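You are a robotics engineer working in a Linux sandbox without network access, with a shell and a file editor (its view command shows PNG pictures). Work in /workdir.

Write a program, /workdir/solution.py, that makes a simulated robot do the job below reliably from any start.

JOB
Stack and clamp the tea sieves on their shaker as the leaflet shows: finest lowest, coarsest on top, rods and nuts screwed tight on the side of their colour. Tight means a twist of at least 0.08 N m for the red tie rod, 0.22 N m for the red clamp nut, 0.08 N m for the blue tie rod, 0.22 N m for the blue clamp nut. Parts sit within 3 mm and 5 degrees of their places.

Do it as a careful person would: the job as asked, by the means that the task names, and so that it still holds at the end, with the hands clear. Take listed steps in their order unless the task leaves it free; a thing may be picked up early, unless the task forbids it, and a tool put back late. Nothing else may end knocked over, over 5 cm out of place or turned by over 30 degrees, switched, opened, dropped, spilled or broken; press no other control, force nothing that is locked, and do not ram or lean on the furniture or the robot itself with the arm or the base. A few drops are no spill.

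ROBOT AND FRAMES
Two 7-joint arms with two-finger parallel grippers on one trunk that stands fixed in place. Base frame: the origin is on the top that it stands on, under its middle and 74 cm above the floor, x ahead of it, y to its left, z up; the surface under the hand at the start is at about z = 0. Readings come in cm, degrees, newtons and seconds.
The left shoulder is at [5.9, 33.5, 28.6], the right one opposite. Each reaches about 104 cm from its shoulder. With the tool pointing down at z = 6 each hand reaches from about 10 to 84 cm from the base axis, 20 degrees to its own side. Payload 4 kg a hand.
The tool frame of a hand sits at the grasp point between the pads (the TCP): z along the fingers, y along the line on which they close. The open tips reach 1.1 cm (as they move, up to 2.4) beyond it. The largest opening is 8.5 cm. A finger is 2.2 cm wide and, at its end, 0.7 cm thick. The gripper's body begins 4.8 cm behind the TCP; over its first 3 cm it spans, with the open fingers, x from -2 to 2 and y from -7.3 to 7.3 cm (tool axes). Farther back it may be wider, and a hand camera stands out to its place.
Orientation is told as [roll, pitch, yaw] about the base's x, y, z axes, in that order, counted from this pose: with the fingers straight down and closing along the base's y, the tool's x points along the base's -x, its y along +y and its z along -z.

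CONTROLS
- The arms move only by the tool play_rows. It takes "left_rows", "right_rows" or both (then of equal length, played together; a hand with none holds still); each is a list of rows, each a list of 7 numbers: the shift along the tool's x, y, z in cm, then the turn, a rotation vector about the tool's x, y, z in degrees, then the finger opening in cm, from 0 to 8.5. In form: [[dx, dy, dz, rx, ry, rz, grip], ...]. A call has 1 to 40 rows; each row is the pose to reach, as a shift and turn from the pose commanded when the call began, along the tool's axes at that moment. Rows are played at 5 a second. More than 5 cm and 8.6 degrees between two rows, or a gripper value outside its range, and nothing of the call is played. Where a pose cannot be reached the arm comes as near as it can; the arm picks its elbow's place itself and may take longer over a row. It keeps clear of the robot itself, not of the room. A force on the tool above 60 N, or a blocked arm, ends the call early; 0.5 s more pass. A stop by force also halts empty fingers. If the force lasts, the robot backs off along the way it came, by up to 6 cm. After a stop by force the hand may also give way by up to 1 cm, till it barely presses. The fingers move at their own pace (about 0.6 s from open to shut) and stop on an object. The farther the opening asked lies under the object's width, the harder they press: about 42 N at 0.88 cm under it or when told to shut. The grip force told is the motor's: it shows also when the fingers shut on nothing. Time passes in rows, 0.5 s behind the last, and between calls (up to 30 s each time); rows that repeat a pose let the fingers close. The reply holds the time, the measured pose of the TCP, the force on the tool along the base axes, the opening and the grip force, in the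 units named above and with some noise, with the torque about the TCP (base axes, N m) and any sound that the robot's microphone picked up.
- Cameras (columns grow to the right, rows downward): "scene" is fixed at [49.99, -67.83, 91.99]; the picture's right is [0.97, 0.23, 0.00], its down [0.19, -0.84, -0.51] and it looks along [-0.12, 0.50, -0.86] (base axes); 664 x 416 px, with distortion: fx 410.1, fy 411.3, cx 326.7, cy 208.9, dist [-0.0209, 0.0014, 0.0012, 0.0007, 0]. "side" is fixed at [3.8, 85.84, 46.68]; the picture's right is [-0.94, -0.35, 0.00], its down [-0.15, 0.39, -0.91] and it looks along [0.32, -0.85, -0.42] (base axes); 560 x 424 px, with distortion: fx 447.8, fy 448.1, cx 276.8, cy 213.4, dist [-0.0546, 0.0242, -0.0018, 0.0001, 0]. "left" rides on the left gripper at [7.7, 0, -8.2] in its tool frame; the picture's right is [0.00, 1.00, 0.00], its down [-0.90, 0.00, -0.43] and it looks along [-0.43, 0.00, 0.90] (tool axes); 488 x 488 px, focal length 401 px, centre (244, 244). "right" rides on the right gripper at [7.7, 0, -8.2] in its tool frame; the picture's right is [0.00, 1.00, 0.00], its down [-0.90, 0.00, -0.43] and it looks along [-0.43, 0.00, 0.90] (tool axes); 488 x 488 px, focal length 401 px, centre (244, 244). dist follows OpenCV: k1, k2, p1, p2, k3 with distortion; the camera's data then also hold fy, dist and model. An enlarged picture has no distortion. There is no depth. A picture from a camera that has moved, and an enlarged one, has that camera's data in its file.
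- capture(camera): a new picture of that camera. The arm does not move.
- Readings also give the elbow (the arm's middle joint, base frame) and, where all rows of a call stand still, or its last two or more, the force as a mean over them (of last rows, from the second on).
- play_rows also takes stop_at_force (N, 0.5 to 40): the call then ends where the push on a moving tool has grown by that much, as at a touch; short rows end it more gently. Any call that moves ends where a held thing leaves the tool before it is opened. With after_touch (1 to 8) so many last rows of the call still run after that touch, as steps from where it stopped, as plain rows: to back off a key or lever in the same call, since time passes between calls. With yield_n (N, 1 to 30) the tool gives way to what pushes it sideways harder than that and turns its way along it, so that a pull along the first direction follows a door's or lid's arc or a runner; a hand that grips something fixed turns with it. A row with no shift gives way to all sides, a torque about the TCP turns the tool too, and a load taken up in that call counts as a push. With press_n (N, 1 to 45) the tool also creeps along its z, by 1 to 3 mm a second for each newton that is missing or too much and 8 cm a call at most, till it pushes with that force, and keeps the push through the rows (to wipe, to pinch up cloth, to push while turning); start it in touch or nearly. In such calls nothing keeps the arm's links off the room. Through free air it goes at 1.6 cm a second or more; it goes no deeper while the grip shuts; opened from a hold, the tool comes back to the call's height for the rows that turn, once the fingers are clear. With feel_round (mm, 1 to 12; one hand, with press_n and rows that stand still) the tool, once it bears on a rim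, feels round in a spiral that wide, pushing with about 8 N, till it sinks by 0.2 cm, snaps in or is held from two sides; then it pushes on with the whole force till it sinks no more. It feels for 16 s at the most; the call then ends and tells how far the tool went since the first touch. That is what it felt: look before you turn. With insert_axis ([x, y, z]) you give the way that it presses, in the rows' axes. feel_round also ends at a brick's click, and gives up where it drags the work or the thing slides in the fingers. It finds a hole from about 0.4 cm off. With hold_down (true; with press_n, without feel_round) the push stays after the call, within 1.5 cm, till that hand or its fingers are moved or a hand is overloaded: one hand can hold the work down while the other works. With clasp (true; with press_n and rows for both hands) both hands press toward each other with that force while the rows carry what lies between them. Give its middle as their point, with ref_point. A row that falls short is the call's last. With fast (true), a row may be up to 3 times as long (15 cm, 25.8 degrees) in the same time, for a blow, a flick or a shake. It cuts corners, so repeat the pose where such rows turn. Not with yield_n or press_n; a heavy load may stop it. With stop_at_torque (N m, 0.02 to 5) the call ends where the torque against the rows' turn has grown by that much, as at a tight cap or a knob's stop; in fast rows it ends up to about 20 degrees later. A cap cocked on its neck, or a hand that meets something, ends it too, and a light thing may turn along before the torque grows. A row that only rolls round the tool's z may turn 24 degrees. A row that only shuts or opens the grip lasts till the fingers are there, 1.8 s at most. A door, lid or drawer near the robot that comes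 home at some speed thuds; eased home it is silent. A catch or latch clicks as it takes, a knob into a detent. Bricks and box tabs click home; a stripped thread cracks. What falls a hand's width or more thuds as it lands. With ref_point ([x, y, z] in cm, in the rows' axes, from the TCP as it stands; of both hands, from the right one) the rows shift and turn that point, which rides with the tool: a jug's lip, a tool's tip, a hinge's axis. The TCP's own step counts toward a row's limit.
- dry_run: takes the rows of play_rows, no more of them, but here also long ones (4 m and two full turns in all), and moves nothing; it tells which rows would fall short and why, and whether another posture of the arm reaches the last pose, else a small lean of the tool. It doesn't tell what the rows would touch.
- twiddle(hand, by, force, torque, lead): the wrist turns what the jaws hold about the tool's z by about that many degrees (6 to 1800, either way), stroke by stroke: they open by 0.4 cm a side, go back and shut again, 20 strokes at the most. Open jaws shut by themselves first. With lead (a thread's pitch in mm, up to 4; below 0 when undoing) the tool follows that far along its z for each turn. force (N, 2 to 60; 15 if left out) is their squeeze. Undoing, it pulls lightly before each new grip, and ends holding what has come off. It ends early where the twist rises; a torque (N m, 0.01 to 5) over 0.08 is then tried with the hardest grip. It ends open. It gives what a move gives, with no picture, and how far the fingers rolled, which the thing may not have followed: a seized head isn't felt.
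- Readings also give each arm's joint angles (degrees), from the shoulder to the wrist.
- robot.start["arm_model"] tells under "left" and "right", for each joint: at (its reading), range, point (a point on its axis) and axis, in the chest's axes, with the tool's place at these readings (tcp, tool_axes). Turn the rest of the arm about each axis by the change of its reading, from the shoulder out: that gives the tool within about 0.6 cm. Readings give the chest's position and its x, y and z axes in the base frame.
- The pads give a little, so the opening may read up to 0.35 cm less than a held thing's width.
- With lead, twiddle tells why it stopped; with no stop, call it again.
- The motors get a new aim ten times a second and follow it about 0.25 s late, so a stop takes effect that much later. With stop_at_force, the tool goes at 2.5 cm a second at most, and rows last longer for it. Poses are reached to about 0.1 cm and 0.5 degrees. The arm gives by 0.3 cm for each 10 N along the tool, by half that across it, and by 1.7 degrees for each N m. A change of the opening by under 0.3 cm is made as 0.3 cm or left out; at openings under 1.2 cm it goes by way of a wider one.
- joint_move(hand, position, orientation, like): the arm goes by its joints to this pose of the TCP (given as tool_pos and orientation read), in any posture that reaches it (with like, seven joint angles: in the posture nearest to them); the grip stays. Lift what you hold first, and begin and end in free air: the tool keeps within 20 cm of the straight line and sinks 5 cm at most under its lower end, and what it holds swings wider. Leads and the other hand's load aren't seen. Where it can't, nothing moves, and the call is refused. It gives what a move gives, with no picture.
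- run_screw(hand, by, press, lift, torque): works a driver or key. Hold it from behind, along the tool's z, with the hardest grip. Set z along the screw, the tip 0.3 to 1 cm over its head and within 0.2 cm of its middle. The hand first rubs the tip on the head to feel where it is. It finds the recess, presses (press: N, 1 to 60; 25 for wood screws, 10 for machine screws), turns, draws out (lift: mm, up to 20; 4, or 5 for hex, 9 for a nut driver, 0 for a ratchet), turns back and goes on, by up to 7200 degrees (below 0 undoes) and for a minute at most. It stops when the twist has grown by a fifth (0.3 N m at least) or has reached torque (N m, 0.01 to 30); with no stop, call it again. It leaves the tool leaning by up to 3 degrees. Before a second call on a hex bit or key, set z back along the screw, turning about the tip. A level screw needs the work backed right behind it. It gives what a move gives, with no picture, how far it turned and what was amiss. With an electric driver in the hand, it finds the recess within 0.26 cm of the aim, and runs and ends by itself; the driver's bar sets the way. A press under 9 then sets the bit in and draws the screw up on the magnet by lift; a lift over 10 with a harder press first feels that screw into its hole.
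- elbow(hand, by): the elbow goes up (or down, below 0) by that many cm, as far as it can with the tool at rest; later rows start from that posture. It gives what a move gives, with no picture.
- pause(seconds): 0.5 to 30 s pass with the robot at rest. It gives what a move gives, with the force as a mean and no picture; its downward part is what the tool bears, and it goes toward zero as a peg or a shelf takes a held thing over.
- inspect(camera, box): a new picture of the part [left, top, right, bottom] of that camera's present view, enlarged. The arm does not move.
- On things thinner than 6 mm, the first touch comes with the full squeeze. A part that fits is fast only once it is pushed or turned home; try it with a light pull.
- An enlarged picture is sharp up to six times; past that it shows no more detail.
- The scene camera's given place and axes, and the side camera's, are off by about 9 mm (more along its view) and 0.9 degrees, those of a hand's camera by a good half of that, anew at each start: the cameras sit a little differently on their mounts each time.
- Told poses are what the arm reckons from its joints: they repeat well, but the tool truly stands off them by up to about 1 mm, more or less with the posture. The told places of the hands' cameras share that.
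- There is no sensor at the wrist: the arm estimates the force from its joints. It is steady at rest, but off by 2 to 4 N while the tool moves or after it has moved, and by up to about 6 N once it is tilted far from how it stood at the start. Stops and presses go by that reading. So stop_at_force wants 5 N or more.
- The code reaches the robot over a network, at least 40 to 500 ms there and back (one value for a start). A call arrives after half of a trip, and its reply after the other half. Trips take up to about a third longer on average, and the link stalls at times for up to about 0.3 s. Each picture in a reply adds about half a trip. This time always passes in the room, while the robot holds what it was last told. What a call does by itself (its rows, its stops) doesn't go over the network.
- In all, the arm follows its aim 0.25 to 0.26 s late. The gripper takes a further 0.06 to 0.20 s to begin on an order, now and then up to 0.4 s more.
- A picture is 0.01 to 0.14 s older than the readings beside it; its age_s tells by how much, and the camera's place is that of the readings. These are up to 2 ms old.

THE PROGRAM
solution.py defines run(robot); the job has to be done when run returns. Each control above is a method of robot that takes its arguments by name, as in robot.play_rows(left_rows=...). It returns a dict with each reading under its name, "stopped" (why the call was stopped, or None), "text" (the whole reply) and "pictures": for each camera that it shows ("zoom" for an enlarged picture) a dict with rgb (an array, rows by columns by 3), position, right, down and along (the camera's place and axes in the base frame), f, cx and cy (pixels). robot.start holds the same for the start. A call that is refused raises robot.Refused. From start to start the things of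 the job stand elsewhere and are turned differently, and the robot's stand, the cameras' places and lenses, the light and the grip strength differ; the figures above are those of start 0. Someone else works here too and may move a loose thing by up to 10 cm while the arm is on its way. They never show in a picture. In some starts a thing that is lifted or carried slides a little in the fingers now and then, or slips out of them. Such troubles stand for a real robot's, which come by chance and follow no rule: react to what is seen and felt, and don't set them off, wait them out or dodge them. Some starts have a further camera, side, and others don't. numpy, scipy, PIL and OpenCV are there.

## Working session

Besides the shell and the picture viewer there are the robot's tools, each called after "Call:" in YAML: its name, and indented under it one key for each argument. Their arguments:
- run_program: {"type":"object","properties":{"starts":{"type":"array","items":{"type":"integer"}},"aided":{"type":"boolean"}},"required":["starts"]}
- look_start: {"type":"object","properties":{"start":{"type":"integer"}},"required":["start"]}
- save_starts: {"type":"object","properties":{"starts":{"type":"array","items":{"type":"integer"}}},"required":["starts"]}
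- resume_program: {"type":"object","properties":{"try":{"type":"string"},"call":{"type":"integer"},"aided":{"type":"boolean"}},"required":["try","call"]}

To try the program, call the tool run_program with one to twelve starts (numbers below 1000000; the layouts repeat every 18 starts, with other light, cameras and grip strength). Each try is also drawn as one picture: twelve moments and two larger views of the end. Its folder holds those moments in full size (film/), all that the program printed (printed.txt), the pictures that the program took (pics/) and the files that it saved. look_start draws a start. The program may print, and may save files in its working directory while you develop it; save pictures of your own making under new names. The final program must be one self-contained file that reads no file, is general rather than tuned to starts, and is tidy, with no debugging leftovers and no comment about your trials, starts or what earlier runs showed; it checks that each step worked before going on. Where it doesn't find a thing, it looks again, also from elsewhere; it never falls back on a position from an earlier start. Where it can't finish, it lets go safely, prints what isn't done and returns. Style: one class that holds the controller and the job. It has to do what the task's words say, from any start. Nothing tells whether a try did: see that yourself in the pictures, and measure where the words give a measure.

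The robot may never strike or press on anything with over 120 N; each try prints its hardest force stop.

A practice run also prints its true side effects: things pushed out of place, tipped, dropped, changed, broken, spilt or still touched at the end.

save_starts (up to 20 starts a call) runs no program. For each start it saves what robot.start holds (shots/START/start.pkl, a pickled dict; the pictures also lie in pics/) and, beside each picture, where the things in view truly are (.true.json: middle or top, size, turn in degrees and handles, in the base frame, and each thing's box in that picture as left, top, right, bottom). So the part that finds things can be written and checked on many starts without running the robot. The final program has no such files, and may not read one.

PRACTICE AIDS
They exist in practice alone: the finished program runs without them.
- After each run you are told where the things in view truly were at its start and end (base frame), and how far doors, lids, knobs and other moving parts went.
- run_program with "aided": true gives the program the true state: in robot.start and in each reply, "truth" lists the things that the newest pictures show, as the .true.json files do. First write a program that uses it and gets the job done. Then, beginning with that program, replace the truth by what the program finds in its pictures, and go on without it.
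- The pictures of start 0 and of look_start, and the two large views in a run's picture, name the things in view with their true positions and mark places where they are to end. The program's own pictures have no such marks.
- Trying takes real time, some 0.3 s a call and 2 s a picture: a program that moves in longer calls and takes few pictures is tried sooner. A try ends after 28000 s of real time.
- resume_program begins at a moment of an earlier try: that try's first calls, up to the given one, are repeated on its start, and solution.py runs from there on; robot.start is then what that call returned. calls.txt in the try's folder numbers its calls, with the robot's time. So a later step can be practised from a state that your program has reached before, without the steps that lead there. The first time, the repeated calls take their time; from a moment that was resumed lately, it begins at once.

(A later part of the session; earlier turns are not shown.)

```bash
cd /workdir && cat src/00_head.py src/10_init.py src/20_geom.py src/30_move.py
```

```text
"""Stack the tea sieves on their shaker and clamp them, in the order of the leaflet.

Lengths are in cm and angles in degrees. A part's pose is the middle of its underside (pos)
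and its axes (rot). The heading of a hand is the direction in which its camera stands out.
"""
from collections import namedtuple
from types import SimpleNamespace as Bag

import cv2
import numpy as np
from scipy import ndimage
from scipy.optimize import least_squares, linear_sum_assignment
from scipy.spatial.transform import Rotation

UP = np.array([0.0, 0.0, 1.0])
LEVEL = np.eye(3)
HANDS = ("left", "right")
OUTWARD = {"left": 1, "right": -1}

# An upright obstacle: a rectangle of these half sides, widened by a radius, up to a height.
Block = namedtuple("Block", "x y angle long wide radius top")
TABLE = Block(30, 0, 0, 150, 150, 0, 0)
TRUNK = [Block(-3, 0, 0, 3, 0, 3.5, 99), Block(0, 0, 0, 0, 0, 5.3, 11), Block(2, 0, 0, 5, 2, 1, 14)]

# The arm: upper arm, forearm, and wrist to TCP.
UPPER_ARM, FOREARM, HAND_LENGTH = 42.1, 31.4, 30.9
WIDE_OPEN = 8.5
# How far a grasp may be pitched about the line on which the fingers close.
PITCHES = (0, -4, -8, -13, -19, -26, -34, 10, 20, 30)
# The hand without its fingers as balls (x, y, z, radius) in the tool frame.
HAND_BALLS = np.array(
    [(0, 0, z, 4.6) for z in (-12, -15, -18, -22, -27)] + [(0, 0, -8.3, 3.5), (-4.2, 0, -10, 2.0)]
    + [(8.2, 0, z, 1.7) for z in (-8.8, -10.5)]
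    + [(x, y, -14.3, 1.3) for x in (5.2, 6.6) for y in (-3.6, -1.2, 1.2, 3.6)])
# The hand camera's nominal place and its right, down and viewing directions, in the tool frame.
EYE = np.array([7.7, 0.0, -8.17])
EYE_AXES = np.array([[0.0, 1.0, 0.0], [-0.9024, 0.0, -0.4309], [-0.4309, 0.0, 0.9024]]).T

# The shaker: its plate, a stud's distance from the middle, a colour mark, a fitted rod's tip.
PLATE_Z, STUD_REACH, MARK_RADIUS, TIP_Z = 5.0, 7.0, 1.68, 23.3
SHAKER_SIZE = (10.2, 7.4)
# The headings, counted from the line of the rods, at which a hand passes between them.
BETWEEN_RODS = (57, 123, 237, 303)
# Whatever else stands on the table is taken to be this tall.
CLUTTER_HEIGHT = 30.0
# The peg board: its pegs, and the height of the collars on which the washers wait.
PEGS = np.array([(along, across, 0) for along in (-9, -3, 3, 9) for across in (-3.5, 3.5)])
COLLAR = 0.8

# Half sections (radius, height) of round things.
SECTIONS = {
    "sieve": [(0, .72), (3.48, .72), (3.48, 2.38), (3.59, 2.5), (3.79, 2.5), (3.79, .6), (3.4, .6),
              (3.4, 0), (0, 0)],
    "lid": [(0, 2.7), (.7, 2.7), (.89, 2.45), (.89, 1.0), (3.69, 1.0), (3.79, .85), (3.79, .6),
            (3.4, .6), (3.4, 0), (0, 0)],
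    "buffer": [(.46, .1), (.46, 1.1), (.56, 1.2), (1.09, 1.2), (1.09, 0), (.56, 0)],
    "washer": [(.45, .06), (.45, .34), (.5, .4), (1.29, .4), (1.29, 0), (.5, 0)],
    "nut": [(.43, 0), (.43, 1.6), (.72, 1.6), (1.55, 1.6), (1.65, 1.47), (1.65, .5), (.72, .5),
            (.72, 0)],
    "rod": [(0, 18.3), (.31, 18.3), (.39, 18.15), (.39, 13.95), (.79, 13.95), (.79, 9.9), (.6, 9.9),
            (.6, 3.3), (1.18, 2.9), (1.18, 1.0), (.8, 1.0), (.8, 0), (0, 0)],
    "tip": [(0, 0), (.31, 0), (.39, -.15), (0, -.4)],
    "mark": [(0, 0), (MARK_RADIUS, 0), (0, -.1)],
}
# Flat things: half length, half width, thickness, and holes (place, radius).
SLABS = {
    "bar": (8.7, 1.8, 1.2, ((-STUD_REACH, .5), (0.0, 1.06), (STUD_REACH, .5))),
    "board": (12.0, 6.5, 1.0, ()),
}

# Each kind of part: its size, the ring (radius, height) that gives it away, its width between the
# fingers, the openings to take and to hold it, and the heights of the grip and the TCP on it.
Kind = namedtuple("Kind", "radius height ring width opening squeeze waist tcp")
KINDS = {
    "rod": Kind(1.2, 18.3, (1.18, 2.0), 1.6, 4.0, 0.6, 13.0, 14.3),
    "sieve": Kind(3.8, 2.5, (3.72, 2.5), 7.55, 8.5, 6.8, 1.7, 2.35),
    "lid": Kind(3.8, 2.7, (3.72, 1.0), 1.8, 4.0, 1.0, 2.0, 3.7),
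    "bar": Kind(1.8, 1.2, (1.06, 1.2), 3.6, 5.4, 2.7, 0.7, 2.5),
    "buffer": Kind(1.1, 1.2, (1.09, 1.0), 2.15, 3.6, 1.6, 0.75, 2.68),
    "washer": Kind(1.3, 0.4, (1.29, 0.4), 2.55, 4.0, 2.0, 0.2, 2.1),
    "nut": Kind(1.7, 1.6, (1.62, 1.3), 3.35, 4.8, 2.7, 1.0, 2.58),
}
# The stepped parts as cylinders (radius, height).
TIERS = {"rod": ((1.2, 3.3), (0.8, 14.0), (0.4, 18.3)), "lid": ((3.8, 1.0), (0.9, 2.7))}
# Hue of each colour, and how far it may stray.
HUES = {"red": (5, 9), "orange": (25, 10), "yellow": (54, 13), "green": (118, 28),
        "blue": (230, 16), "purple": (295, 22), "brass": (45, 25)}

# The leaflet's steps: name, kind, colour, side (1 red, -1 blue), the height of the underside where
# the part meets its guide, and where it comes to rest before any screwing.
LEAFLET = (
    [("red tie rod", "rod", "red", 1, 6.7, 5.8), ("blue tie rod", "rod", "blue", -1, 6.7, 5.8),
     ("receiver pan", "sieve", "steel", 0, 5.6, 5.0)]
    + [(f"{colour} sieve", "sieve", colour, 0, 7.5 + 1.9 * tier, 6.9 + 1.9 * tier)
       for tier, colour in enumerate(("purple", "blue", "green", "yellow", "orange", "red"))]
    + [("lid", "lid", "steel", 0, 18.9, 18.3), ("clamp bar", "bar", "steel", 0, TIP_Z, 19.3)]
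    + [(f"{kind} of the {rod} rod", kind, colour or rod, side, TIP_Z, rest)
       for kind, colour, rest in (("buffer", "black", 20.5), ("washer", "brass", 21.7),
                                  ("nut", None, 22.8))
       for rod, side in (("red", 1), ("blue", -1))])
# The threads: pitch in mm, and for each kind the twist asked for in N m and the turn until it bears.
PITCH = 1.25
THREADS = {"rod": Bag(twist=0.18, turn=2100), "nut": Bag(twist=0.36, turn=2000)}

# Pictures redrawn on a level plane have this many pixels to a cm.
PLAN_SCALE = 8
# The map of the table: its first corner, its size in cells, and a cell's side.
MAP_CORNER, MAP_SHAPE, CELL = np.array([-20.0, -105.0]), (220, 420), 0.5


class SieveStacker:
    """The controller of both arms, their sight and the job."""

    def __init__(self, robot):
        self.robot = robot
        self.state = robot.start
        chest = np.array(robot.start["chest position"], float)
        self.shoulder = {hand: chest + np.r_[robot.start["arm_model"][hand]["point"][0][:2], 0]
                         for hand in HANDS}
        self.grip = {hand: WIDE_OPEN for hand in HANDS}
        self.parked = {hand: False for hand in HANDS}
        self.bias = {hand: np.zeros(3) for hand in HANDS}
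        self.mount = {hand: np.zeros(6) for hand in HANDS}
        self.sections = {}
        self.plate = {}
        self.shaker = self.board = None
        self.pegs = []
        self.bare = np.zeros(MAP_SHAPE, bool)
        self.rooms = np.full(MAP_SHAPE, 99.0)
        self.things = []
        self.surveys = 0
        self.parts = [Bag(name=name, kind=kind, colour=colour, side=side, entry=entry, rest=rest,
                          seen=None, placed=False, turned=0.0, tight=kind not in THREADS,
                          hand=None, held=None, failed_grasps=[])
                      for name, kind, colour, side, entry, rest in LEAFLET]
        self.load = None
    # ------------------------------------------------------------------ geometry

    @staticmethod
    def wrap(angle):
        return (angle + 180.0) % 360.0 - 180.0

    @staticmethod
    def toward(angle):
        """The level unit vector (or vectors) of a direction."""
        angle = np.radians(angle)
        return np.stack([np.cos(angle), np.sin(angle), np.zeros_like(angle)], axis=-1)

    @staticmethod
    def bearing(vector):
        return np.degrees(np.arctan2(vector[1], vector[0]))

    @staticmethod
    def turn(rotation_vector):
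        return Rotation.from_rotvec(rotation_vector, degrees=True).as_matrix()

    @staticmethod
    def turn_vector(rot):
        return Rotation.from_matrix(rot).as_rotvec(degrees=True)

    @staticmethod
    def lean_of(axis):
        """The rotation vector that takes the vertical onto this axis."""
        normal = np.array([-axis[1], axis[0], 0.0])
        sine = np.linalg.norm(normal)
        if sine < 1e-9:
            return np.array([0.0 if axis[2] > 0 else 180.0, 0.0, 0.0])
        return normal / sine * np.degrees(np.arctan2(sine, axis[2]))

    @staticmethod
    def tilt(rot):
        return np.degrees(np.arccos(np.clip(rot[2, 2], -1, 1)))

    def frame(self, heading, lean=(0.0, 0.0, 0.0)):
        """The tool's axes with the fingers down, at a heading, leaned by a rotation vector."""
        upright = np.array([self.toward(heading), self.toward(heading - 90.0), -UP]).T
        return self.turn(lean) @ upright

    def heading_and_lean(self, rot):
        lean = self.lean_of(-rot[:, 2])
        return self.bearing(self.turn(-lean) @ rot[:, 0]), lean


    @staticmethod
    def apart(a, b):
        """The level distance between places."""
        return np.linalg.norm(np.asarray(a)[..., :2] - np.asarray(b)[..., :2], axis=-1)

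    @staticmethod
    def ramp(value, zero, one):
        return np.clip((value - zero) / (one - zero), 0.0, 1.0)

    @staticmethod
    def beside(points, blocks):
        """The level distance of each point from each block, below zero inside it."""
        x, y, angle, long, wide, radius, _ = np.array(blocks, float).T
        dx, dy = points[..., :1] - x, points[..., 1:2] - y
        cos, sin = np.cos(np.radians(angle)), np.sin(np.radians(angle))
        along, across = abs(dx * cos + dy * sin) - long, abs(dy * cos - dx * sin) - wide
        return (np.hypot(np.maximum(along, 0), np.maximum(across, 0))
                + np.minimum(np.maximum(along, across), 0) - radius)

    def clearance(self, points, blocks):
        """The distance of each point from each block, below zero inside it."""
        side, above = self.beside(points, blocks), points[..., 2:] - [block.top for block in blocks]
        return (np.hypot(np.maximum(side, 0), np.maximum(above, 0))
                + np.minimum(np.maximum(side, above), 0))

    # ------------------------------------------------------------------ moving

    def call(self, control, **arguments):
        """Runs a control and keeps its readings. Any setback is raised as a RuntimeError."""
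        try:
            reply = getattr(self.robot, control)(**arguments)
        except self.robot.Refused as refusal:
            raise RuntimeError(f"{control} was refused: {refusal}") from refusal
        if "left_tool_pos" in reply:
            self.state = reply
            if self.load and not self.holds(self.load.hand, self.load.kind):
                part, self.load = self.load, None
                raise RuntimeError(f"the {part.name} has left the fingers")
        return reply

    def pose(self, hand):
        rot = Rotation.from_euler("xyz", self.state[hand + "_orientation"], degrees=True).as_matrix()
        return self.state[hand + "_tool_pos"] + self.bias[hand], rot @ self.frame(180.0)

    def gap(self, hand):
        return self.state[hand + "_finger_gap"]

    def holds(self, hand, kind):
        size = KINDS[kind]
        return (size.squeeze + 0.15 < self.gap(hand) < size.width + 0.45
                and self.state[hand + "_grip_force"] > 4)

    def play(self, hand, poses, **options):
        """Plays a list of poses as rows; tells why it was stopped, if it was."""
        self.parked[hand] = False
        for first in range(0, len(poses), 40):
            here, axes = self.pose(hand)
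            rows = [np.r_[(pos - here) @ axes, self.turn_vector(axes.T @ rot), self.grip[hand]].tolist()
                    for pos, rot in poses[first:first + 40]]
            stopped = self.call("play_rows", **{hand + "_rows": rows}, **options)["stopped"]
            if stopped:
                return stopped
        return None

    def follow(self, hand, corners, step=3.0, **options):
        """Moves a hand in straight lines through these poses, by so many cm a row."""
        poses = [self.pose(hand)]
        for pos, rot in corners:
            here, axes = poses[-1]
            swing = self.turn_vector(rot @ axes.T)
            count = 1 + int(max(np.linalg.norm(pos - here) / step, np.linalg.norm(swing) / 8))
            poses += [(here + share * (pos - here), self.turn(share * swing) @ axes)
                      for share in np.arange(1, count + 1) / count]
        return self.play(hand, poses[1:], **options)

    def go(self, hand, corners, step=3.0, **options):
        """Follows poses through free air and checks that the hand got to the last."""
        stopped = self.follow(hand, corners, step, **options)
        (pos, rot), (here, axes) = corners[-1], self.pose(hand)
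        if np.linalg.norm(pos - here) > 1.0 or np.linalg.norm(self.turn_vector(rot @ axes.T)) > 3:
            raise RuntimeError(f"the {hand} hand did not get to its place ({stopped})")

    def shift(self, hand, offset, step=3.0, **options):
        here, axes = self.pose(hand)
        return self.follow(hand, [(here + offset, axes)], step, **options)

    def set_grip(self, hand, opening):
        self.grip[hand] = opening
        self.play(hand, [self.pose(hand)] * 2)

    def azimuth(self, hand, pos):
        return self.bearing(pos - self.shoulder[hand])

    def polar(self, hand, pos, rot):
        """A pose as radius, azimuth, height, wrist roll and lean, seen from the arm's base."""
        azimuth = self.azimuth(hand, pos)
        heading, lean = self.heading_and_lean(rot)
        return np.r_[self.apart(pos, self.shoulder[hand]), azimuth, pos[2],
                     self.wrap(heading - azimuth), lean @ self.turn(azimuth * UP)]

    def from_polar(self, hand, radius, azimuth, height, roll, *lean):
        pos = np.r_[self.shoulder[hand][:2], height] + radius * self.toward(azimuth)
        return pos, self.frame(azimuth + roll, self.turn(azimuth * UP) @ lean)

    def route(self, hand, pos, rot):
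        """The poses that take a hand round its base to a place, over whatever is in the way."""
        start, end = self.polar(hand, *self.pose(hand)), self.polar(hand, pos, rot)
        rolled = -OUTWARD[hand] * self.state[hand + "_joint angles"][6]
        if abs(start[3]) > 120 and abs(rolled) > 120:
            start[3] = rolled + self.wrap(start[3] - rolled)
        change = end - start
        count = 2 + int(max(np.hypot(change[0], np.radians(change[1]) * max(start[0], end[0])) / 2.4,
                            (abs(change[1] + change[3]) + np.linalg.norm(change[4:])) / 7))
        shares = np.linspace(0, 1, count)
        path = start + shares[:, None] * change
        chord = 1 - 4 * shares * (1 - shares) * (1 - np.cos(np.radians(change[1] / 2)))
        path[:, 0] = np.maximum(path[:, 0] * chord, np.minimum(path[:, 0], 30))
        balls = self.hand_balls(self.grip[hand])
        if self.load:
            balls = np.r_[balls, self.load_balls()]
        points = np.array([place + balls[:, :3] @ axes.T
                           for place, axes in (self.from_polar(hand, *values) for values in path)])
        blocks = [block for block in self.obstacles() if block.top < 50]
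        near = self.beside(points, blocks) < balls[:, 3:] + 2.0
        tops = np.maximum((near * [block.top for block in blocks]).max(-1),
                          np.where(self.room(points) < balls[:, 3] - 1, CLUTTER_HEIGHT, 3.0))
        needed = path[:, 2] + (tops + 1.7 + balls[:, 3] - points[..., 2]).max(1)
        heights = np.maximum(ndimage.maximum_filter1d(needed, 3),
                             min(start[2], end[2]) if self.load else path[:, 2])
        path[:, 2] = np.minimum(np.maximum.accumulate(heights),
                                np.maximum.accumulate(heights[::-1])[::-1])
        for values in path:
            while values[2] > max(start[2], end[2]) and self.stretch(hand, *self.from_polar(hand, *values)) > 72:
                values[2] -= 0.5
        return [self.from_polar(hand, *values) for values in path] + [(pos, rot)]

    def travel(self, hand, pos, rot):
        """Takes a hand to a pose, once the other arm is out of the way."""
        self.park(HANDS[hand == HANDS[0]])
        self.go(hand, self.route(hand, pos, rot))

    def park(self, hand):
        if not self.parked[hand]:
            self.go(hand, self.route(hand, *self.from_polar(hand, 30, 65 * OUTWARD[hand], 42, 0, 0, 0, 0)))
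            self.parked[hand] = True
```

```bash
cd /workdir && cat src/40_plan.py src/50_fit.py
```

```text
    # ------------------------------------------------------------------ choosing poses

    def hand_balls(self, gap):
        """The hand with its fingers at an opening, as balls in the tool frame."""
        half, tip = gap / 2, self.finger_reach(gap)
        finger = ([(x, half + 0.37, tip - 0.37, 0.4) for x in (-0.75, 0, 0.75)]
                  + [(x, half + out, tip - back, out) for x in (-0.45, 0.45)
                     for out, back in ((0.6, 1.3), (0.75, 2.4), (0.8, 3.5))]
                  + [(0, half + 1.2, tip - 5.6, 2.0), (0, max(half + 1.1, 4.4), tip - 7.4, 2.0),
                     (0, 5.2, -8.2, 2.0)])
        return np.r_[HAND_BALLS, finger, np.multiply(finger, (1, -1, 1, 1))]

    def load_balls(self):
        """The part in the hand as balls in the tool frame."""
        part, size = self.load, KINDS[self.load.kind]
        if part.kind == "rod":
            spine = np.outer(np.arange(1.0, 12.0, 2.0), UP)
        elif part.kind == "bar":
            spine = np.array([(x, y, 1) for x in range(-8, 9, 2) for y in (-0.8, 0.8)])
        else:
            spine = (size.radius - 1) * self.toward(np.arange(0.0, 360.0, 45.0)) + UP
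        return np.c_[part.held.pos + spine @ part.held.rot.T, np.full(len(spine), 1.1)]

    def stretch(self, hand, pos, rot):
        """The distance from the shoulder to the wrist."""
        return np.linalg.norm(pos - HAND_LENGTH * rot[..., 2] - self.shoulder[hand], axis=-1)

    def reaches(self, hand, pos, rot):
        """Which poses the arm takes up, elbow up, without nearing the end of a joint's range."""
        wrist = pos - HAND_LENGTH * rot[..., 2] - self.shoulder[hand]
        span, out = np.linalg.norm(wrist, axis=-1), np.linalg.norm(wrist[..., :2], axis=-1)
        fold = (FOREARM ** 2 + span ** 2 - UPPER_ARM ** 2) / (2 * FOREARM * span)
        slope = np.arctan2(wrist[..., 2], out) - np.arccos(np.clip(fold, -1, 1))
        straightness = (np.cos(slope) * (wrist[..., :2] * rot[..., :2, 2]).sum(-1) / out
                        + np.sin(slope) * rot[..., 2, 2])
        return (span > 25.6) & (span < 70.5) & (out > 14) & (straightness > -0.35)

    def judge(self, hand, stations, rots, gap, blocks):
        """The cost of each way along which a hand may come down, and its least clearance.

        stations holds the places along each way; a way that is out of reach costs infinity.
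        """
        balls = self.hand_balls(gap)
        points = stations[:, :, None] + (balls[:, :3] @ rots.transpose(0, 2, 1))[:, None]
        blocks = [block for block, far in zip(blocks, self.beside(stations[0, 0], blocks)) if far < 25]
        gaps = (self.clearance(points, blocks + [TABLE]) - balls[:, 3:]).min((1, 2))
        cost = (10 * np.maximum(0.3 - gaps, 0) + 0.5 * np.maximum(2 - gaps, 0)).sum(1)
        cost += 0.5 * np.maximum(4 - (self.room(points) - balls[:, 3]).min((1, 2)), 0)
        out = stations[:, 0] - HAND_LENGTH * rots[:, :, 2] - self.shoulder[hand]
        roll = abs(self.wrap(self.bearing(rots[:, :, 1].T) + 90 - self.bearing(out.T)))
        sideways = abs((rots[:, :, 2] * self.toward(self.bearing(out.T) + 90)).sum(1))
        radius = np.linalg.norm(out[:, :2], axis=1)
        cost += 0.003 * roll + 0.02 * abs(radius - 40) + 0.12 * np.maximum(radius - 55, 0) + 100 * sideways / radius
        possible = self.reaches(hand, stations, rots[:, None]).all(1) & (roll < 140)
        return np.where(possible, cost, np.inf), gaps.min(1)

    def grasp_pose(self, part, heading, pitch):
        """The tool's pose on a part, pitched about the closing line, with the tips off the ground."""
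        size, seen = KINDS[part.kind], part.seen
        rot = self.frame(heading, self.lean_of(seen.rot[:, 2])) @ self.turn((0, pitch, 0))
        pos = seen.pos + size.waist * seen.rot[:, 2] - (size.tcp - size.waist) * rot[:, 2]
        lowest = (pos[2] + self.finger_reach(size.width) * rot[2, 2] - 1.1 * abs(rot[2, 0])
                  - (size.opening / 2 + 0.7) * abs(rot[2, 1]))
        ground = seen.pos[2] + size.ring[1] if part.kind == "lid" else seen.ground
        return pos + max(0.0, ground + 0.18 - lowest) * UP, rot

    @staticmethod
    def stations(part, pos, rot):
        """The places on the way up from a grasp: on the part, just off it, clear of it, far off."""
        clear = 8.5 if part.kind == "rod" else 4.5
        return np.array([pos + min(rise, 1.5) * UP - max(rise - 1.5, 0) * rot[:, 2]
                         for rise in (0, 1.5, clear, 13)])

    def plan_grasp(self, part, hands=HANDS):
        """The best hand, heading and pitch with which to take a part."""
        headings = np.arange(0.0, 360.0, 9.0)
        if part.kind == "bar":
            headings = self.bearing(part.seen.rot[:, 0]) + np.array([0.0, 180.0])
        ways = [(heading, pitch) for heading in headings for pitch in PITCHES]
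        poses = [self.grasp_pose(part, *way) for way in ways]
        stations = np.array([self.stations(part, *pose) for pose in poses])
        rots = np.array([rot for _, rot in poses])
        plans = []
        for hand in hands:
            costs, gaps = self.judge(hand, stations, rots, KINDS[part.kind].opening, self.obstacles(part))
            detour = 0 if self.serves(hand, part) else 4
            for (heading, pitch), cost, gap, rot in zip(ways, costs, gaps, rots):
                cost += max(detour, min(abs(pitch) * (0.25 if part.kind == "sieve" else 0.04), 1.2))
                cost += 0.04 * abs(pitch) + 0.02 * self.tilt(-rot)
                cost += sum(3 for tried, axes in part.failed_grasps
                            if tried == hand and np.trace(axes.T @ rot) > 2.8)
                plans.append(Bag(hand=hand, heading=heading, pitch=pitch, cost=cost, gap=gap))
        best = min(plans, key=lambda plan: plan.cost)
        if best.cost == np.inf:
            raise RuntimeError(f"the {part.name} is out of reach")
        return best

    def serves(self, hand, part):
        """Whether a hand that holds a part upright can bring it over its seat."""
        over = np.r_[self.axis(hand, part.side)[:2], KINDS[part.kind].tcp + 2.5]
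        return self.reaches(hand, over + (part.entry if part.kind == "rod" else TIP_Z) * UP, self.frame(0.0))

    def carrying_pose(self, target, heading):
        """The tool's pose that holds the load upright at a target pose."""
        held, rot = self.load.held, self.frame(heading)
        rot = self.turn(-self.lean_of(rot @ held.rot[:, 2])) @ rot
        if self.load.kind == "bar":
            askew = self.bearing(target.rot[:, 0]) - self.bearing(rot @ held.rot[:, 0])
            rot = self.turn(self.wrap(2 * askew) / 2 * UP) @ rot
        return target.pos - rot @ held.pos, rot

    def plan_release(self, target, headings, rise):
        """The best heading at which to bring the load down from a height onto a target, or None."""
        poses = [self.carrying_pose(target, heading) for heading in headings]
        stations = np.array([pos + np.outer(np.linspace(0, rise, 2 + int(rise)), UP) for pos, _ in poses])
        costs, gaps = self.judge(self.load.hand, stations, np.array([rot for _, rot in poses]),
                                 KINDS[self.load.kind].opening, self.obstacles())
        costs[gaps < 0.15] = np.inf
        return headings[costs.argmin()] if costs.min() < np.inf else None

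    def free_places(self, part):
        """Clear places on the table from which a part can go to its seat, the handiest first."""
        places = self.map_cells(0.0)[::4, ::4].reshape(-1, 3)
        extent = SLABS["bar"][0] if part.kind == "bar" else KINDS[part.kind].radius
        space = np.minimum(self.beside(places, self.obstacles()).min(-1), self.room(places) - 6) - extent
        handy = np.zeros(len(places), bool)
        for hand in HANDS:
            handy |= self.serves(hand, part) & (abs(self.apart(places, self.shoulder[hand]) - 44) < 16)
        costs = (self.apart(places, self.pose(part.hand)[0]) + 0.5 * self.apart(places, self.shaker)
                 + 8 * np.maximum(7 - space, 0))
        return [places[i] for i in np.argsort(costs) if handy[i] and space[i] > 2]
    # ------------------------------------------------------------------ pictures and outlines

    def make_view(self, hand, picture, gap):
        """A picture with the pose of the hand that took it."""
        left, _, right = np.linalg.svd(np.array([picture[k] for k in ("right", "down", "along")]).T
                                       @ EYE_AXES.T)
        rot = left @ right
        lens = np.array([[picture["f"], 0, picture["cx"] - 0.5],
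                         [0, picture["f"], picture["cy"] - 0.5], [0, 0, 1]])
        view = Bag(hand=hand, rgb=np.asarray(picture["rgb"], np.float32), lens=lens, gap=gap,
                   tool_rot=rot, tool_pos=np.array(picture["position"], float) - rot @ EYE)
        return self.mounted(view, self.mount[hand])

    def mounted(self, view, mount):
        """Sets a view's camera pose from the shift and turn of the camera on its mount."""
        view.eye = view.tool_pos + view.tool_rot @ (EYE + mount[:3])
        view.axes = view.tool_rot @ self.turn(mount[3:]) @ EYE_AXES
        return view

    @staticmethod
    def project(view, points):
        rays = (points - view.eye) @ (view.axes @ view.lens.T)
        return rays[..., :2] / np.maximum(rays[..., 2:], 0.5)

    @staticmethod
    def cast(view, pixels, height):
        """Where the rays through these pixels meet a level plane."""
        rays = np.c_[pixels, np.ones(len(pixels))] @ (view.axes @ np.linalg.inv(view.lens)).T
        return view.eye + rays * ((height - view.eye[2]) / rays[:, 2:])

    @staticmethod
    def read(image, pixels):
        """The image's values at pixels given as an array [.., n, 2]."""
        grid = pixels.reshape(-1, pixels.shape[-2], 2).astype(np.float32)
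        values = [cv2.remap(image, grid[i:i + 30000], None, cv2.INTER_LINEAR)
                  for i in range(0, len(grid), 30000)]
        return np.concatenate(values).reshape(pixels.shape[:-1] + image.shape[2:])

    def in_sight(self, view, points, border=3):
        """Which points fall inside the picture and are not behind the fingers."""
        pixels = self.project(view, points)
        size = np.array(view.rgb.shape[1::-1])
        seen = np.all((pixels > border) & (pixels < size - 1 - border), axis=-1)
        eye = (view.eye - view.tool_pos) @ view.tool_rot
        rays = (points - view.eye) @ view.tool_rot + 1e-9
        half, tip = view.gap / 2 - 0.08, self.finger_reach(view.gap) + 0.08
        for wide, thick, end in ((1.2, 0.9, tip), (1.2, 1.6, tip - 0.5), (2.1, 3.6, tip - 3.8)):
            for side in (-1, 1):
                a = (np.array([-wide, side * half, -6.0]) - eye) / rays
                b = (np.array([wide, side * (half + thick), end]) - eye) / rays
                enter, leave = np.minimum(a, b).max(-1), np.maximum(a, b).min(-1)
                seen &= ~((enter < leave) & (enter < 1) & (leave > 0))
        return seen

    def solid(self, kind, points):
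        """Which points, in a part's own frame, lie inside its material."""
        x, y, z = np.moveaxis(points, -1, 0)
        if kind in SLABS:
            long, wide, thick, holes = SLABS[kind]
            inside = (abs(x) < long - .02) & (abs(y) < wide - .02) & (z > .02) & (z < thick - .02)
            for place, radius in holes:
                inside &= np.hypot(x - place, y) > radius + .02
            return inside
        if kind not in self.sections:
            grid = np.zeros((2000, 500), np.uint8)
            corners = np.round(np.array(SECTIONS[kind]) * 100 + (0, 50)).astype(np.int32)
            self.sections[kind] = cv2.erode(cv2.fillPoly(grid, [corners], 1), np.ones((5, 5))) > 0
        return self.sections[kind][np.clip(z * 100 + 50.5, 0, 1999).astype(int),
                                   np.minimum(np.hypot(x, y) * 100 + 0.5, 499).astype(int)]

    def outline(self, view, kind, pos, rot):
        """Points and tangents, in the part's frame, of the edges that a view shows of a part."""
        eye = (view.eye - pos) @ rot
        rings, lines = [], []
        if kind in SLABS:
            long, wide, thick, holes = SLABS[kind]
            rings = [((place, 0, thick), radius) for place, radius in holes]
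            corners = np.array([(long, wide), (-long, wide), (-long, -wide), (long, -wide)])
            lines = [(np.r_[corners[i - 1], z], np.r_[corners[i], z])
                     for i in range(4) for z in (0, thick)]
        else:
            section = SECTIONS[kind]
            rings = [((0, 0, z), radius) for radius, z in section if radius > 0]
            for (radius, z), (next_radius, next_z) in zip(section, section[1:]):
                if radius == next_radius and z > next_z + 0.5 and np.hypot(*eye[:2]) > radius + 2:
                    spread = np.degrees(np.arccos(radius / np.hypot(*eye[:2])))
                    for flank in radius * self.toward(self.bearing(eye) + np.r_[-spread, spread]):
                        lines.append((flank + z * UP, flank + next_z * UP))
        points, tangents = [], []
        for middle, radius in rings:
            angles = np.linspace(0, 360, int(24 + 14 * radius), endpoint=False)
            points.append(middle + radius * self.toward(angles))
            tangents.append(self.toward(angles + 90))
        for start, end in lines:
            length = np.linalg.norm(end - start)
            points.append(np.linspace(start, end, int(3 + length / 0.35))[1:-1])
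            tangents.append(np.tile((end - start) / length, (len(points[-1]), 1)))
        points, tangents = np.concatenate(points), np.concatenate(tangents)
        rays = (eye - points) / np.linalg.norm(eye - points, axis=1, keepdims=True)
        steps = np.linspace(0.2, 4.3 if kind == "rod" else 2.2, 40)[:, None, None] ** 2
        seen = ~self.solid(kind, points + steps * rays).any(0)
        seen &= self.in_sight(view, pos + points @ rot.T)
        return points[seen], tangents[seen]

    def draw(self, view, edges, pos, rot):
        """The pixels of a part's edge points and the edges' normals there."""
        points, tangents = edges
        pixels = self.project(view, pos + points @ rot.T)
        along = self.project(view, pos + (points + 0.01 * tangents) @ rot.T) - pixels
        along /= np.linalg.norm(along, axis=1, keepdims=True) + 1e-12
        return pixels, along[:, ::-1] * (1, -1)

    @staticmethod
    def edge_field(rgb, blur):
        """Each pixel's edge direction, as cosine and sine of twice its angle, fading where flat."""
        shade = cv2.GaussianBlur(np.log(rgb + 25), (0, 0), blur)
        dx = cv2.Sobel(shade, cv2.CV_32F, 1, 0, scale=blur / 8)
        dy = cv2.Sobel(shade, cv2.CV_32F, 0, 1, scale=blur / 8)
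        xx, yy, xy = (dx * dx).sum(2), (dy * dy).sum(2), (dx * dy).sum(2)
        near = cv2.GaussianBlur(xx + yy, (0, 0), 2 * blur)
        return np.dstack([xx - yy, 2 * xy]) / (0.5 * (xx + yy + near) + 0.035 ** 2)[..., None]

    def slide(self, view, kind, pos, rot, span):
        """Shifts a pose across the view, by up to span, to where its outline meets most edges."""
        edges = self.outline(view, kind, pos, rot)
        if len(edges[0]) < 12:
            return 0.0, pos
        middle = pos + rot @ edges[0].mean(0)
        scale = view.lens[0, 0] / max((middle - view.eye) @ view.axes[:, 2], 1.0)
        step = max(1, round(span * scale / 22))
        fields = vars(view).setdefault("fields", {})
        if step not in fields:
            fields[step] = self.edge_field(view.rgb, max(1.0, 0.8 * step))
        pixels, normals = self.draw(view, edges, pos, rot)
        count = int(span * scale / step + 1)
        shifts = step * np.mgrid[-count:count + 1, -count:count + 1].reshape(2, -1).T
        wanted = np.c_[normals[:, 0] ** 2 - normals[:, 1] ** 2, 2 * normals.prod(1)]
        found = self.read(fields[step], shifts[:, None] + pixels)
        match = found.reshape(len(shifts), -1) @ wanted.ravel() / len(pixels)
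        return match.max(), pos + view.axes[:, :2] @ shifts[match.argmax()] / scale

    def trace(self, view, pixels, normals, reach):
        """For each pixel the distance along its normal to the likeliest edge, and its strength."""
        if not hasattr(view, "shade"):
            view.shade = cv2.GaussianBlur(np.sqrt(view.rgb + 10), (0, 0), 0.9)
        steps = np.arange(-np.ceil(reach) - 2, np.ceil(reach) + 2.1, 0.5)
        across = pixels[:, None] + steps[:, None] * normals[:, None]
        along = (normals[:, ::-1] * (1, -1))[:, None]
        profile = sum(self.read(view.shade, across + k * along) for k in (-1.5, 0, 1.5)) / 3
        slope = np.linalg.norm(ndimage.gaussian_filter1d(profile, 1.2, axis=1, order=1), axis=2) * 2
        before, here, after = slope[:, 2:-4], slope[:, 3:-3], slope[:, 4:-2]
        steps = steps[3:-3]
        merit = here / (here + 0.25) * np.exp(-0.7 * (steps / reach) ** 2)
        merit *= (here >= before) & (here > after)
        pick = np.arange(len(pixels)), merit.argmax(1)
        bend = np.minimum(before[pick] - 2 * here[pick] + after[pick], -1e-6)
        offsets = steps[pick[1]] + 0.25 * np.clip((before[pick] - after[pick]) / bend, -1, 1)
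        return offsets, here[pick] * (merit[pick] > 0)

    def refine(self, view, kind, pos, rot, slack, about=None):
        """Pulls an outline onto the picture's edges.

        slack is how far the pose may stray from its first value (or from the place `about`): along
        x, y and z and round them. Returns the pose and the share of the outline that is borne out.
        """
        edges = self.outline(view, kind, pos, rot)
        if len(edges[0]) < 12:
            return Bag(pos=pos, rot=rot, share=0.0)
        pivot = edges[0].mean(0) * UP
        first_rot, first = rot, (pos if about is None else about) + rot @ pivot
        scale = view.lens[0, 0] / max((first - view.eye) @ view.axes[:, 2], 1.0)
        grain = max(0.7, 0.015 * scale)

        def posed(change):
            turned = self.turn(change[3:]) @ first_rot
            return first + change[:3] - turned @ pivot, turned

        change = np.r_[pos + rot @ pivot - first, 0, 0, 0]
        stiffness = np.diag(1.0 / np.square(slack))
        for reach in grain * np.array([5, 4, 3, 3, 2, 2]):
            edges = self.outline(view, kind, *posed(change))
            if len(edges[0]) < 12:
                return Bag(pos=pos, rot=rot, share=0.0)
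            pixels, normals = self.draw(view, edges, *posed(change))
            offsets, strength = self.trace(view, pixels, normals, reach)
            slopes = np.array([((self.draw(view, edges, *posed(change + nudge))[0] - pixels)
                                * normals).sum(1) for nudge in np.eye(6) * 0.01]).T * 100
            trust = strength ** 2 / (strength ** 2 + 0.1 ** 2)
            step = np.zeros(6)
            for _ in range(4):
                misses = offsets - slopes @ step
                weights = trust / (1 + (misses / (0.35 * reach)) ** 2) / (3 * grain) ** 2
                step = np.linalg.solve(slopes.T * weights @ slopes + stiffness,
                                       slopes.T @ (weights * offsets) - stiffness @ change)
            change += step
        pos, rot = posed(change)
        return Bag(pos=pos, rot=rot, share=np.mean(trust * (abs(misses) < 1.2 * grain)))

    def fit(self, view, kind, guesses, span, slack, keep=3):
        """The best pose of a part in a view, starting from several guessed poses."""
        starts = [(*self.slide(view, kind, pos, rot, span), pos, rot) for pos, rot in guesses]
        starts.sort(key=lambda start: -start[0])
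        fits = []
        for _, shifted, pos, rot in starts[:keep]:
            if kind != "rod" and slack[2] < slack[0]:
                shifted = self.cast(view, self.project(view, shifted[None]), pos[2])[0]
            fits.append(self.refine(view, kind, shifted, rot, slack, about=pos))
        return max(fits, key=lambda found: found.share)

    def solve_mount(self, views, middle, angle, mount):
        """The camera's mount and the shaker's place that best explain the colour marks seen."""
        sightings = []
        for view in views:
            for side in (1, -1):
                stud = middle + side * STUD_REACH * self.toward(angle)
                found = self.fit(view, "mark", [(stud, LEVEL)], 1.6, (5, 5, 1, .01, .01, .01))
                edges = self.outline(view, "mark", found.pos, LEVEL)
                if found.share > 0.6 and len(edges[0]) > 30:
                    pixels, normals = self.draw(view, edges, found.pos, LEVEL)
                    offsets, _ = self.trace(view, pixels, normals, 1.5)
                    sightings.append((view, side, pixels + offsets[:, None] * normals))

        def misses(values):
            result = [values[:6] * 0.02]
            for view, side, pixels in sightings:
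                stud = np.r_[values[6:8], PLATE_Z] + side * STUD_REACH * self.toward(values[8])
                rim = self.cast(self.mounted(view, values[:6]), pixels, PLATE_Z)
                result.append(np.linalg.norm(rim - stud, axis=1) - values[9])
            return np.concatenate(result)

        best = least_squares(misses, np.r_[mount, middle[:2], angle, MARK_RADIUS],
                             loss="soft_l1", f_scale=0.05)
        best = least_squares(misses, best.x, loss="cauchy", f_scale=0.04)
        agreeing = np.sum(abs(best.fun[6:]) < 0.08) / 47
        return Bag(mount=best.x[:6], middle=np.r_[best.x[6:8], PLATE_Z], angle=best.x[8],
                   marks=agreeing, spread=np.median(abs(best.fun)))

    @staticmethod
    def finger_reach(gap):
        """How far the finger tips stand beyond the TCP at an opening."""
        return 2.4 - 5.715 + np.sqrt(5.715 ** 2 - (gap / 2 - 0.55) ** 2)
```

```bash
cd /workdir && cat src/60_find.py
```

```text
    # ------------------------------------------------------------------ finding things

    @staticmethod
    def tint(rgb):
        """Colours as complex numbers: the angle is the hue and the length the saturation."""
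        return rgb @ np.exp(2j * np.pi * np.arange(3) / 3) / (rgb.max(-1) + 12)

    def coloured(self, tint, colour, faint=0.2, full=0.35):
        """How well tints match a colour, from 0 to 1."""
        hue, spread = HUES[colour]
        stray = self.wrap(np.angle(tint, deg=True) - hue) / spread
        return self.ramp(abs(tint), faint, full) * np.exp(-0.5 * stray ** 2)

    @staticmethod
    def bare_table(view):
        """Which pixels of a view show the green table top."""
        if not hasattr(view, "table"):
            red, green, blue = cv2.split(np.log(cv2.GaussianBlur(view.rgb, (0, 0), 1.2) + 8))
            greenness = green - 0.4 * red - 0.6 * blue
            likely = (green > red + 0.1) & (green > blue) & (green < blue + 0.4)
            usual = np.median(greenness[likely]) if likely.any() else 1.0
            view.table = np.float32((greenness > 0.5 * usual) & (greenness < 1.9 * usual)
                                    & (green > red + 0.02) & (green > blue - 0.08))
        return view.table

    def flatten(self, view, ground, height):
        """A view redrawn to scale on a level plane at a height, as far as it lies over a block."""
        middle = self.cast(view, [np.array(view.rgb.shape[1::-1]) / 2], height)[0]
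        distance = np.linalg.norm(middle - view.eye)
        extent = np.hypot(ground.long, ground.wide) + ground.radius + 9
        low = np.maximum(middle[:2] - 0.85 * distance, np.array(ground[:2]) - extent)
        high = np.minimum(middle[:2] + 0.85 * distance, np.array(ground[:2]) + extent)
        if min(high - low) < 4 or view.eye[2] < height + 5 or distance > 120:
            return None
        to_rays = np.c_[LEVEL[:, :2] / PLAN_SCALE, np.r_[low, height] - view.eye]
        blur = max(0.2, 0.4 * view.lens[0, 0] / distance / PLAN_SCALE)
        rgb = cv2.warpPerspective(
            cv2.GaussianBlur(view.rgb, (0, 0), blur), view.lens @ view.axes.T @ to_rays,
            tuple(int(side) for side in (high - low) * PLAN_SCALE),
            flags=cv2.INTER_LINEAR | cv2.WARP_INVERSE_MAP)
        return Bag(rgb=rgb, low=low, edges=self.edge_field(rgb, 0.9))

    @staticmethod
    def rings(plan, radius):
        """For each pixel of a plan, how well a circle of this radius round it lies on edges."""
        reach = int(radius * PLAN_SCALE) + 3
        y, x = np.mgrid[-reach:reach + 1, -reach:reach + 1]
        band = np.exp(-0.5 * ((np.hypot(x, y) - radius * PLAN_SCALE) / 0.7) ** 2)
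        band, twice = band / band.sum(), 2 * np.arctan2(y, x)
        return (cv2.filter2D(plan.edges[..., 0], -1, band * np.cos(twice))
                + cv2.filter2D(plan.edges[..., 1], -1, band * np.sin(twice)))

    @staticmethod
    def peaks(plan, scores, least, height):
        """The places of a plan's best local maxima, given at a height."""
        scores = np.float32(scores)
        rows, columns = np.nonzero((scores == cv2.dilate(scores, np.ones((17, 17)))) & (scores > least))
        best = np.argsort(-scores[rows, columns])[:14]
        return [np.r_[plan.low + np.r_[columns[i], rows[i]] / PLAN_SCALE, height] for i in best]

    def find_shaker(self, views):
        """The shaker's middle and the direction of its red stud: a ring between two colour marks."""
        best = Bag(score=0.1, middle=None, angle=None)
        angles = np.arange(0.0, 360.0, 2.0)
        marks = STUD_REACH * self.toward(angles)[:, None] + 1.25 * self.toward(angles[::12])
        for view in views:
            plan = self.flatten(view, TABLE, PLATE_Z + 0.5)
            scores = np.minimum(self.rings(plan, 4.3), self.rings(plan, 3.7))
            for middle in self.peaks(plan, scores, 0.25, PLATE_Z):
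                tints = self.tint(self.read(view.rgb, self.project(view, middle + marks)))
                score = (self.coloured(tints, "red", 0.05, 0.3).mean(1)
                         * np.roll(self.coloured(tints, "blue", 0.05, 0.3).mean(1), len(angles) // 2))
                if score.max() > best.score:
                    best = Bag(score=score.max(), middle=middle, angle=angles[score.argmax()])
        return best.middle, best.angle

    @staticmethod
    def map_cells(height):
        cells = np.moveaxis(np.indices(MAP_SHAPE), 0, -1) * CELL + MAP_CORNER
        return np.dstack([cells, np.full(MAP_SHAPE, height)])

    def table_map(self, views, height):
        """The cells of the map through which, at a height, some view sees the bare table."""
        cells = self.map_cells(height)
        green = np.max([self.read(self.bare_table(view), self.project(view, cells))
                        for view in views], axis=0) > 0.5
        return ndimage.binary_propagation(CELL * ndimage.distance_transform_edt(green) > 4, mask=green)

    def find_board(self, views):
        """The peg board's pose: a slab of its size with the bare table round it."""
        long, wide, thick, _ = SLABS["board"]
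        bare = np.float32(self.table_map(views, thick))
        cells = self.map_cells(0.0)
        patch = np.moveaxis(np.indices((65, 65)) - 32, 0, -1) * CELL
        away = self.beside(cells, [self.shaker])[..., 0] > wide - 1
        guesses = []
        for angle in range(0, 180, 3):
            edge = self.beside(patch, [Block(0, 0, angle, long, wide, 0, 0)])[..., 0]
            outside, inside = (edge > 0.2) & (edge < 1.7), (edge < 0) * np.exp(edge / 2)
            scores = cv2.filter2D(bare, -1, outside / outside.sum() - inside / inside.sum()) * away
            guesses.append((scores.max(), angle, cells.reshape(-1, 3)[scores.argmax()]))
        score, angle, pos = max(guesses)
        if score < 0.55:
            return None
        rot = self.turn(angle * UP)
        view = max(views, key=lambda view: len(self.outline(view, "board", pos, rot)[0]))
        return self.fit(view, "board", [(pos, rot)], 0.5, (.5, .5, .02, .01, .01, 3))

    def map_clutter(self, known, least):
        """Notes each cell's distance from all that is not bare table, not known and not smaller."""
        strange = ~self.bare
        strange[strange] = self.beside(self.map_cells(0.0)[strange], known).min(-1) > 2.5
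        cores = CELL * ndimage.distance_transform_edt(strange) > least
        self.rooms = CELL * (ndimage.distance_transform_edt(~cores)
                             - ndimage.distance_transform_edt(cores)) - least

    def room(self, points):
        """The level distance of points from the clutter and from the table's edges."""
        cells = np.clip(np.round((points[..., :2] - MAP_CORNER) / CELL), 0, np.subtract(MAP_SHAPE, 1))
        return self.rooms[cells[..., 0].astype(int), cells[..., 1].astype(int)]

    def suspects(self, view, kind, ground):
        """Poses at which a view hints at a part of this kind lying on a block."""
        base = ground.top + (COLLAR if kind == "washer" and ground is self.board else 0)
        radius, height = KINDS[kind].ring
        plan = self.flatten(view, ground, base + height)
        if plan is None:
            return []
        if kind in ("rod", "nut"):
            cells = np.dstack(np.indices(plan.rgb.shape[:2])[::-1]) / PLAN_SCALE + plan.low
            sleeves = self.project(view, np.dstack([cells, np.full(cells.shape[:2], base + 12)]))
            places, tints = [], self.tint(plan.rgb)
            for colour in ("red", "blue"):
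                paint = self.coloured(tints, colour)
                scores = cv2.GaussianBlur(paint, (0, 0), 0.65 * radius * PLAN_SCALE)
                if kind == "rod":
                    sleeve = self.read(self.coloured(self.tint(view.rgb), colour), sleeves)
                    scores = np.sqrt(scores * cv2.GaussianBlur(sleeve, (0, 0), 0.5 * PLAN_SCALE))
                places += self.peaks(plan, scores - cv2.blur(paint, (65, 65)), 0.25, base)
        else:
            places = self.peaks(plan, self.rings(plan, radius), 0.3, base)
        places = [place for place in places if self.beside(place, [ground])[0] < 0]
        if kind != "bar":
            return [(place, LEVEL) for place in places]
        holes, angles, poses = self.rings(plan, 0.5), np.arange(0.0, 360.0), []
        for place in places:
            ends = ((place + STUD_REACH * self.toward(angles))[:, :2] - plan.low) * PLAN_SCALE
            scores = self.read(holes, ends).reshape(2, -1).sum(0)
            if scores.max() > 0.5:
                poses.append((place, self.turn(angles[scores.argmax()] * UP)))
        return poses

    def circle(self, pose, radius, height):
        """Points of a circle round a part's axis."""
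        return pose.pos + (radius * self.toward(np.arange(0.0, 360.0, 10.0)) + height * UP) @ pose.rot.T

    def exposed(self, view, kind, pose):
        """The share of a part's telltale ring that nothing fixed hides from a view."""
        ring = self.circle(pose, *KINDS[kind].ring)[::3]
        rays = ring + np.linspace(0.05, 0.9, 25)[:, None, None] ** 2 * (view.eye - ring)
        clear = self.clearance(rays, self.fixtures()).min((0, 2)) > 0
        return np.mean(clear & self.in_sight(view, ring))

    def resemblance(self, view, kind, pose):
        """How well the colours at a pose suit a part of this kind, for each colour that it comes in."""
        def zone(radius, height):
            points = self.circle(pose, radius, height)
            seen = self.in_sight(view, points)
            rgb = self.read(view.rgb, self.project(view, points[seen] if seen.any() else points))
            tints = self.tint(rgb)
            return np.median(tints.real) + 1j * np.median(tints.imag), rgb.mean(1) + 5

        if kind in ("sieve", "lid"):
            rim, (inside, shine) = zone(3.69, 2.5)[0], zone(2.2, 1.0)
            knob = self.ramp(np.median(zone(0.4, 2.7)[1]) / np.percentile(shine, 75), 0.8, 0.55)
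            steel = self.ramp(abs(inside), 0.55, 0.4)
            if kind == "lid":
                return {"steel": steel * knob}
            painted = self.ramp(abs(rim - inside), 0.07, 0.17)
            scores = {colour: steel * painted * self.coloured(rim, colour, 0.08, 0.2)
                      for colour in HUES if colour != "brass"}
            return {**scores, "steel": (steel - max(scores.values())) * (1 - 0.7 * knob)}
        if kind == "rod":
            sleeve, foot = zone(0.6, 13.0)[0], zone(1.0, 2.5)[0]
            return {colour: self.coloured(sleeve, colour) * self.coloured(foot, colour, 0.1, 0.25)
                    for colour in ("red", "blue")}
        if kind == "nut":
            top, shine = zone(1.15, 1.6)
            hole = min(zone(radius, 1.6)[1].min() for radius in (0.1, 0.4, 0.7)) / np.median(shine)
            return {colour: self.coloured(top, colour) * self.ramp(hole, 0.9, 0.4)
                    for colour in ("red", "blue")}
        if kind == "washer":
            top, shine = zone(0.9, 0.4)
            return {"brass": max(self.coloured(top, "brass"), self.ramp(np.median(shine), 215, 245))}
        if kind == "buffer":
            top, shine = zone(0.82, 1.2)
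            dark = np.median(shine) / np.percentile(zone(2.2, 0.0)[1], 75)
            return {"black": self.ramp(abs(top), 0.28, 0.15) * self.ramp(dark, 1.15, 0.85)}
        return {"steel": self.ramp(abs(zone(1.45, 1.2)[0]), 0.55, 0.4)}

    def spot(self, view, kinds):
        """Everything in a view that may be a loose part of these kinds, with a score up to 1."""
        sightings = []
        for ground in self.grounds():
            for kind in kinds:
                for pos, rot in self.suspects(view, kind, ground):
                    pose, credit = Bag(pos=pos, rot=rot), 1.0
                    if ground is TABLE:
                        around = self.project(view, self.circle(pose, KINDS[kind].radius + 1.2, 0.5))
                        credit = self.ramp(self.read(self.bare_table(view), around).mean(), 0.1, 0.3)
                        credit *= self.room(pos) > 0
                    elif ground is not self.board:
                        axes = [self.axis(HANDS[0], side) for side in (-1, 0, 1)]
                        credit = self.apart(axes, pos).min() > 1.5
                    if (self.clearance(pos + 0.6 * UP, self.grounds()).min() < 0
                            or credit * max(self.resemblance(view, kind, pose).values()) < 0.1
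                            or self.exposed(view, kind, pose) < 0.55):
                        continue
                    pose = self.refine(view, kind, pos, rot, (1, 1, .2, 1, 1, 3 if kind == "bar" else .01))
                    credit *= self.ramp(pose.share, *((0.0, 0.5) if kind == "nut" else (0.25, 0.65)))
                    sightings += [Bag(kind=kind, colour=colour, score=credit * score, ground=ground.top,
                                      pos=pose.pos, rot=pose.rot)
                                  for colour, score in self.resemblance(view, kind, pose).items()
                                  if credit * score > 0.1]
        return sightings

    def take_stock(self, views):
        """Renews what is known of the loose parts, as far as these views show the table."""
        def same(a, b):
            return (a.kind, a.colour) == (b.kind, b.colour) and self.apart(a.pos, b.pos) < 1.5

        def witnesses(thing):
            return sum(self.exposed(view, thing.kind, thing) == 1
                       and self.apart(thing.pos, view.eye) < view.eye[2] - thing.pos[2]
                       and self.in_sight(view, thing.pos + KINDS[thing.kind].waist * UP)
                       for view in views)

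        kinds = sorted({part.kind for part in self.loose()})
        sightings = [sighting for view in views for sighting in self.spot(view, kinds)]
        things = []
        for best in sorted(sightings, key=lambda sighting: -sighting.score):
            if not any(same(best, thing) for thing in things):
                scores = [other.score for other in sightings if same(best, other)]
                thing = Bag(**vars(best))
                thing.score = sum(scores) / (max(len(scores), witnesses(best)) + 0.2)
                things.append(thing)
        self.things = things + [old for old in self.things if old.kind in kinds and not witnesses(old)
                                and not any(same(old, new) and new.score > old.score for new in things)]
        self.assign()

    def assign(self):
        """Gives each loose part the sighting that suits it best; one place serves one part only."""
        parts, places = self.loose(), []
        scores, choices = np.zeros((len(parts), len(self.things) + len(parts))), {}
        for thing in sorted(self.things, key=lambda thing: -thing.score):
            place = next((i for i, pos in enumerate(places) if self.apart(pos, thing.pos) < 1.5), None)
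            if place is None:
                place = len(places)
                places.append(thing.pos)
            for row, part in enumerate(parts):
                if ((part.kind, part.colour) == (thing.kind, thing.colour) and thing.score > 0.2
                        and (row, place) not in choices):
                    choices[row, place] = thing
                    moved = self.apart(part.seen.pos, thing.pos) if part.seen else np.inf
                    scores[row, place] = thing.score + 0.1 * np.exp(-moved / 15)
        for row, place in zip(*linear_sum_assignment(-scores)):
            parts[row].seen = choices.get((row, place))

    # ------------------------------------------------------------------ what is known of the table

    def loose(self):
        return [part for part in self.parts if not part.placed and part is not self.load]

    def axis(self, hand, side):
        """The shaker's middle (side 0) or one of its studs, as this hand has measured it."""
        middle, angle = self.plate[hand]
        return middle + side * STUD_REACH * self.toward(angle)

    def seat(self, hand, part):
        """The pose at which a part is to come to rest."""
        return Bag(pos=np.r_[self.axis(hand, part.side)[:2], part.rest],
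                   rot=self.turn(self.plate[hand][1] * UP))

    def bulk(self, kind, pose):
        """A part as blocks."""
        size = KINDS[kind]
        if kind in TIERS:
            return [Block(*pose.pos[:2], 0, 0, 0, radius, pose.pos[2] + height)
                    for radius, height in TIERS[kind]]
        middle = pose.pos + size.height / 2 * pose.rot[:, 2]
        top = middle[2] + size.height / 2 + size.radius * np.hypot(*pose.rot[:2, 2])
        if kind == "bar":
            return [Block(*middle[:2], self.bearing(pose.rot[:, 0]), *SLABS["bar"][:2], 0, top)]
        return [Block(*middle[:2], 0, 0, 0, size.radius, top)]

    def grounds(self):
        """The surfaces on which a loose part may lie."""
        tops = [self.bulk(part.kind, part.seen)[0] for part in self.parts
                if part.placed and part.kind == "bar"]
        return [block for block in (TABLE, self.board, self.shaker) if block] + tops

    def fixtures(self):
        """The robot's own mounts, the shaker, the board and the parts that are in place."""
        blocks = TRUNK + [Block(*self.shoulder[hand][:2], 0, 0, 0, 5.2, 99) for hand in HANDS]
        blocks += [block for block in (self.board, self.shaker) if block]
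        return blocks + [block for part in self.parts if part.placed
                         for block in self.bulk(part.kind, part.seen)]

    def obstacles(self, but=None):
        """Every known thing as blocks, leaving out one loose part."""
        return self.fixtures() + self.pegs + [
            block for part in self.loose() if part.seen and part is not but
            for block in self.bulk(part.kind, part.seen)]

    def learn_table(self, views):
        """Finds the board, the loose parts and the clutter in the views of a survey."""
        board = self.find_board(views)
        if board:
            long, wide, thick, _ = SLABS["board"]
            self.board = Block(*board.pos[:2], self.bearing(board.rot[:, 0]), long, wide, 0, thick)
            self.pegs = [Block(*peg[:2], 0, 0, 0, 0.4, thick + 1.2)
                         for peg in board.pos + PEGS @ board.rot.T]
        self.bare |= self.table_map(views, 0.0)
        self.map_clutter(self.fixtures(), 5.0)
        self.take_stock(views)
        self.map_clutter(self.obstacles(), 1.0)
```

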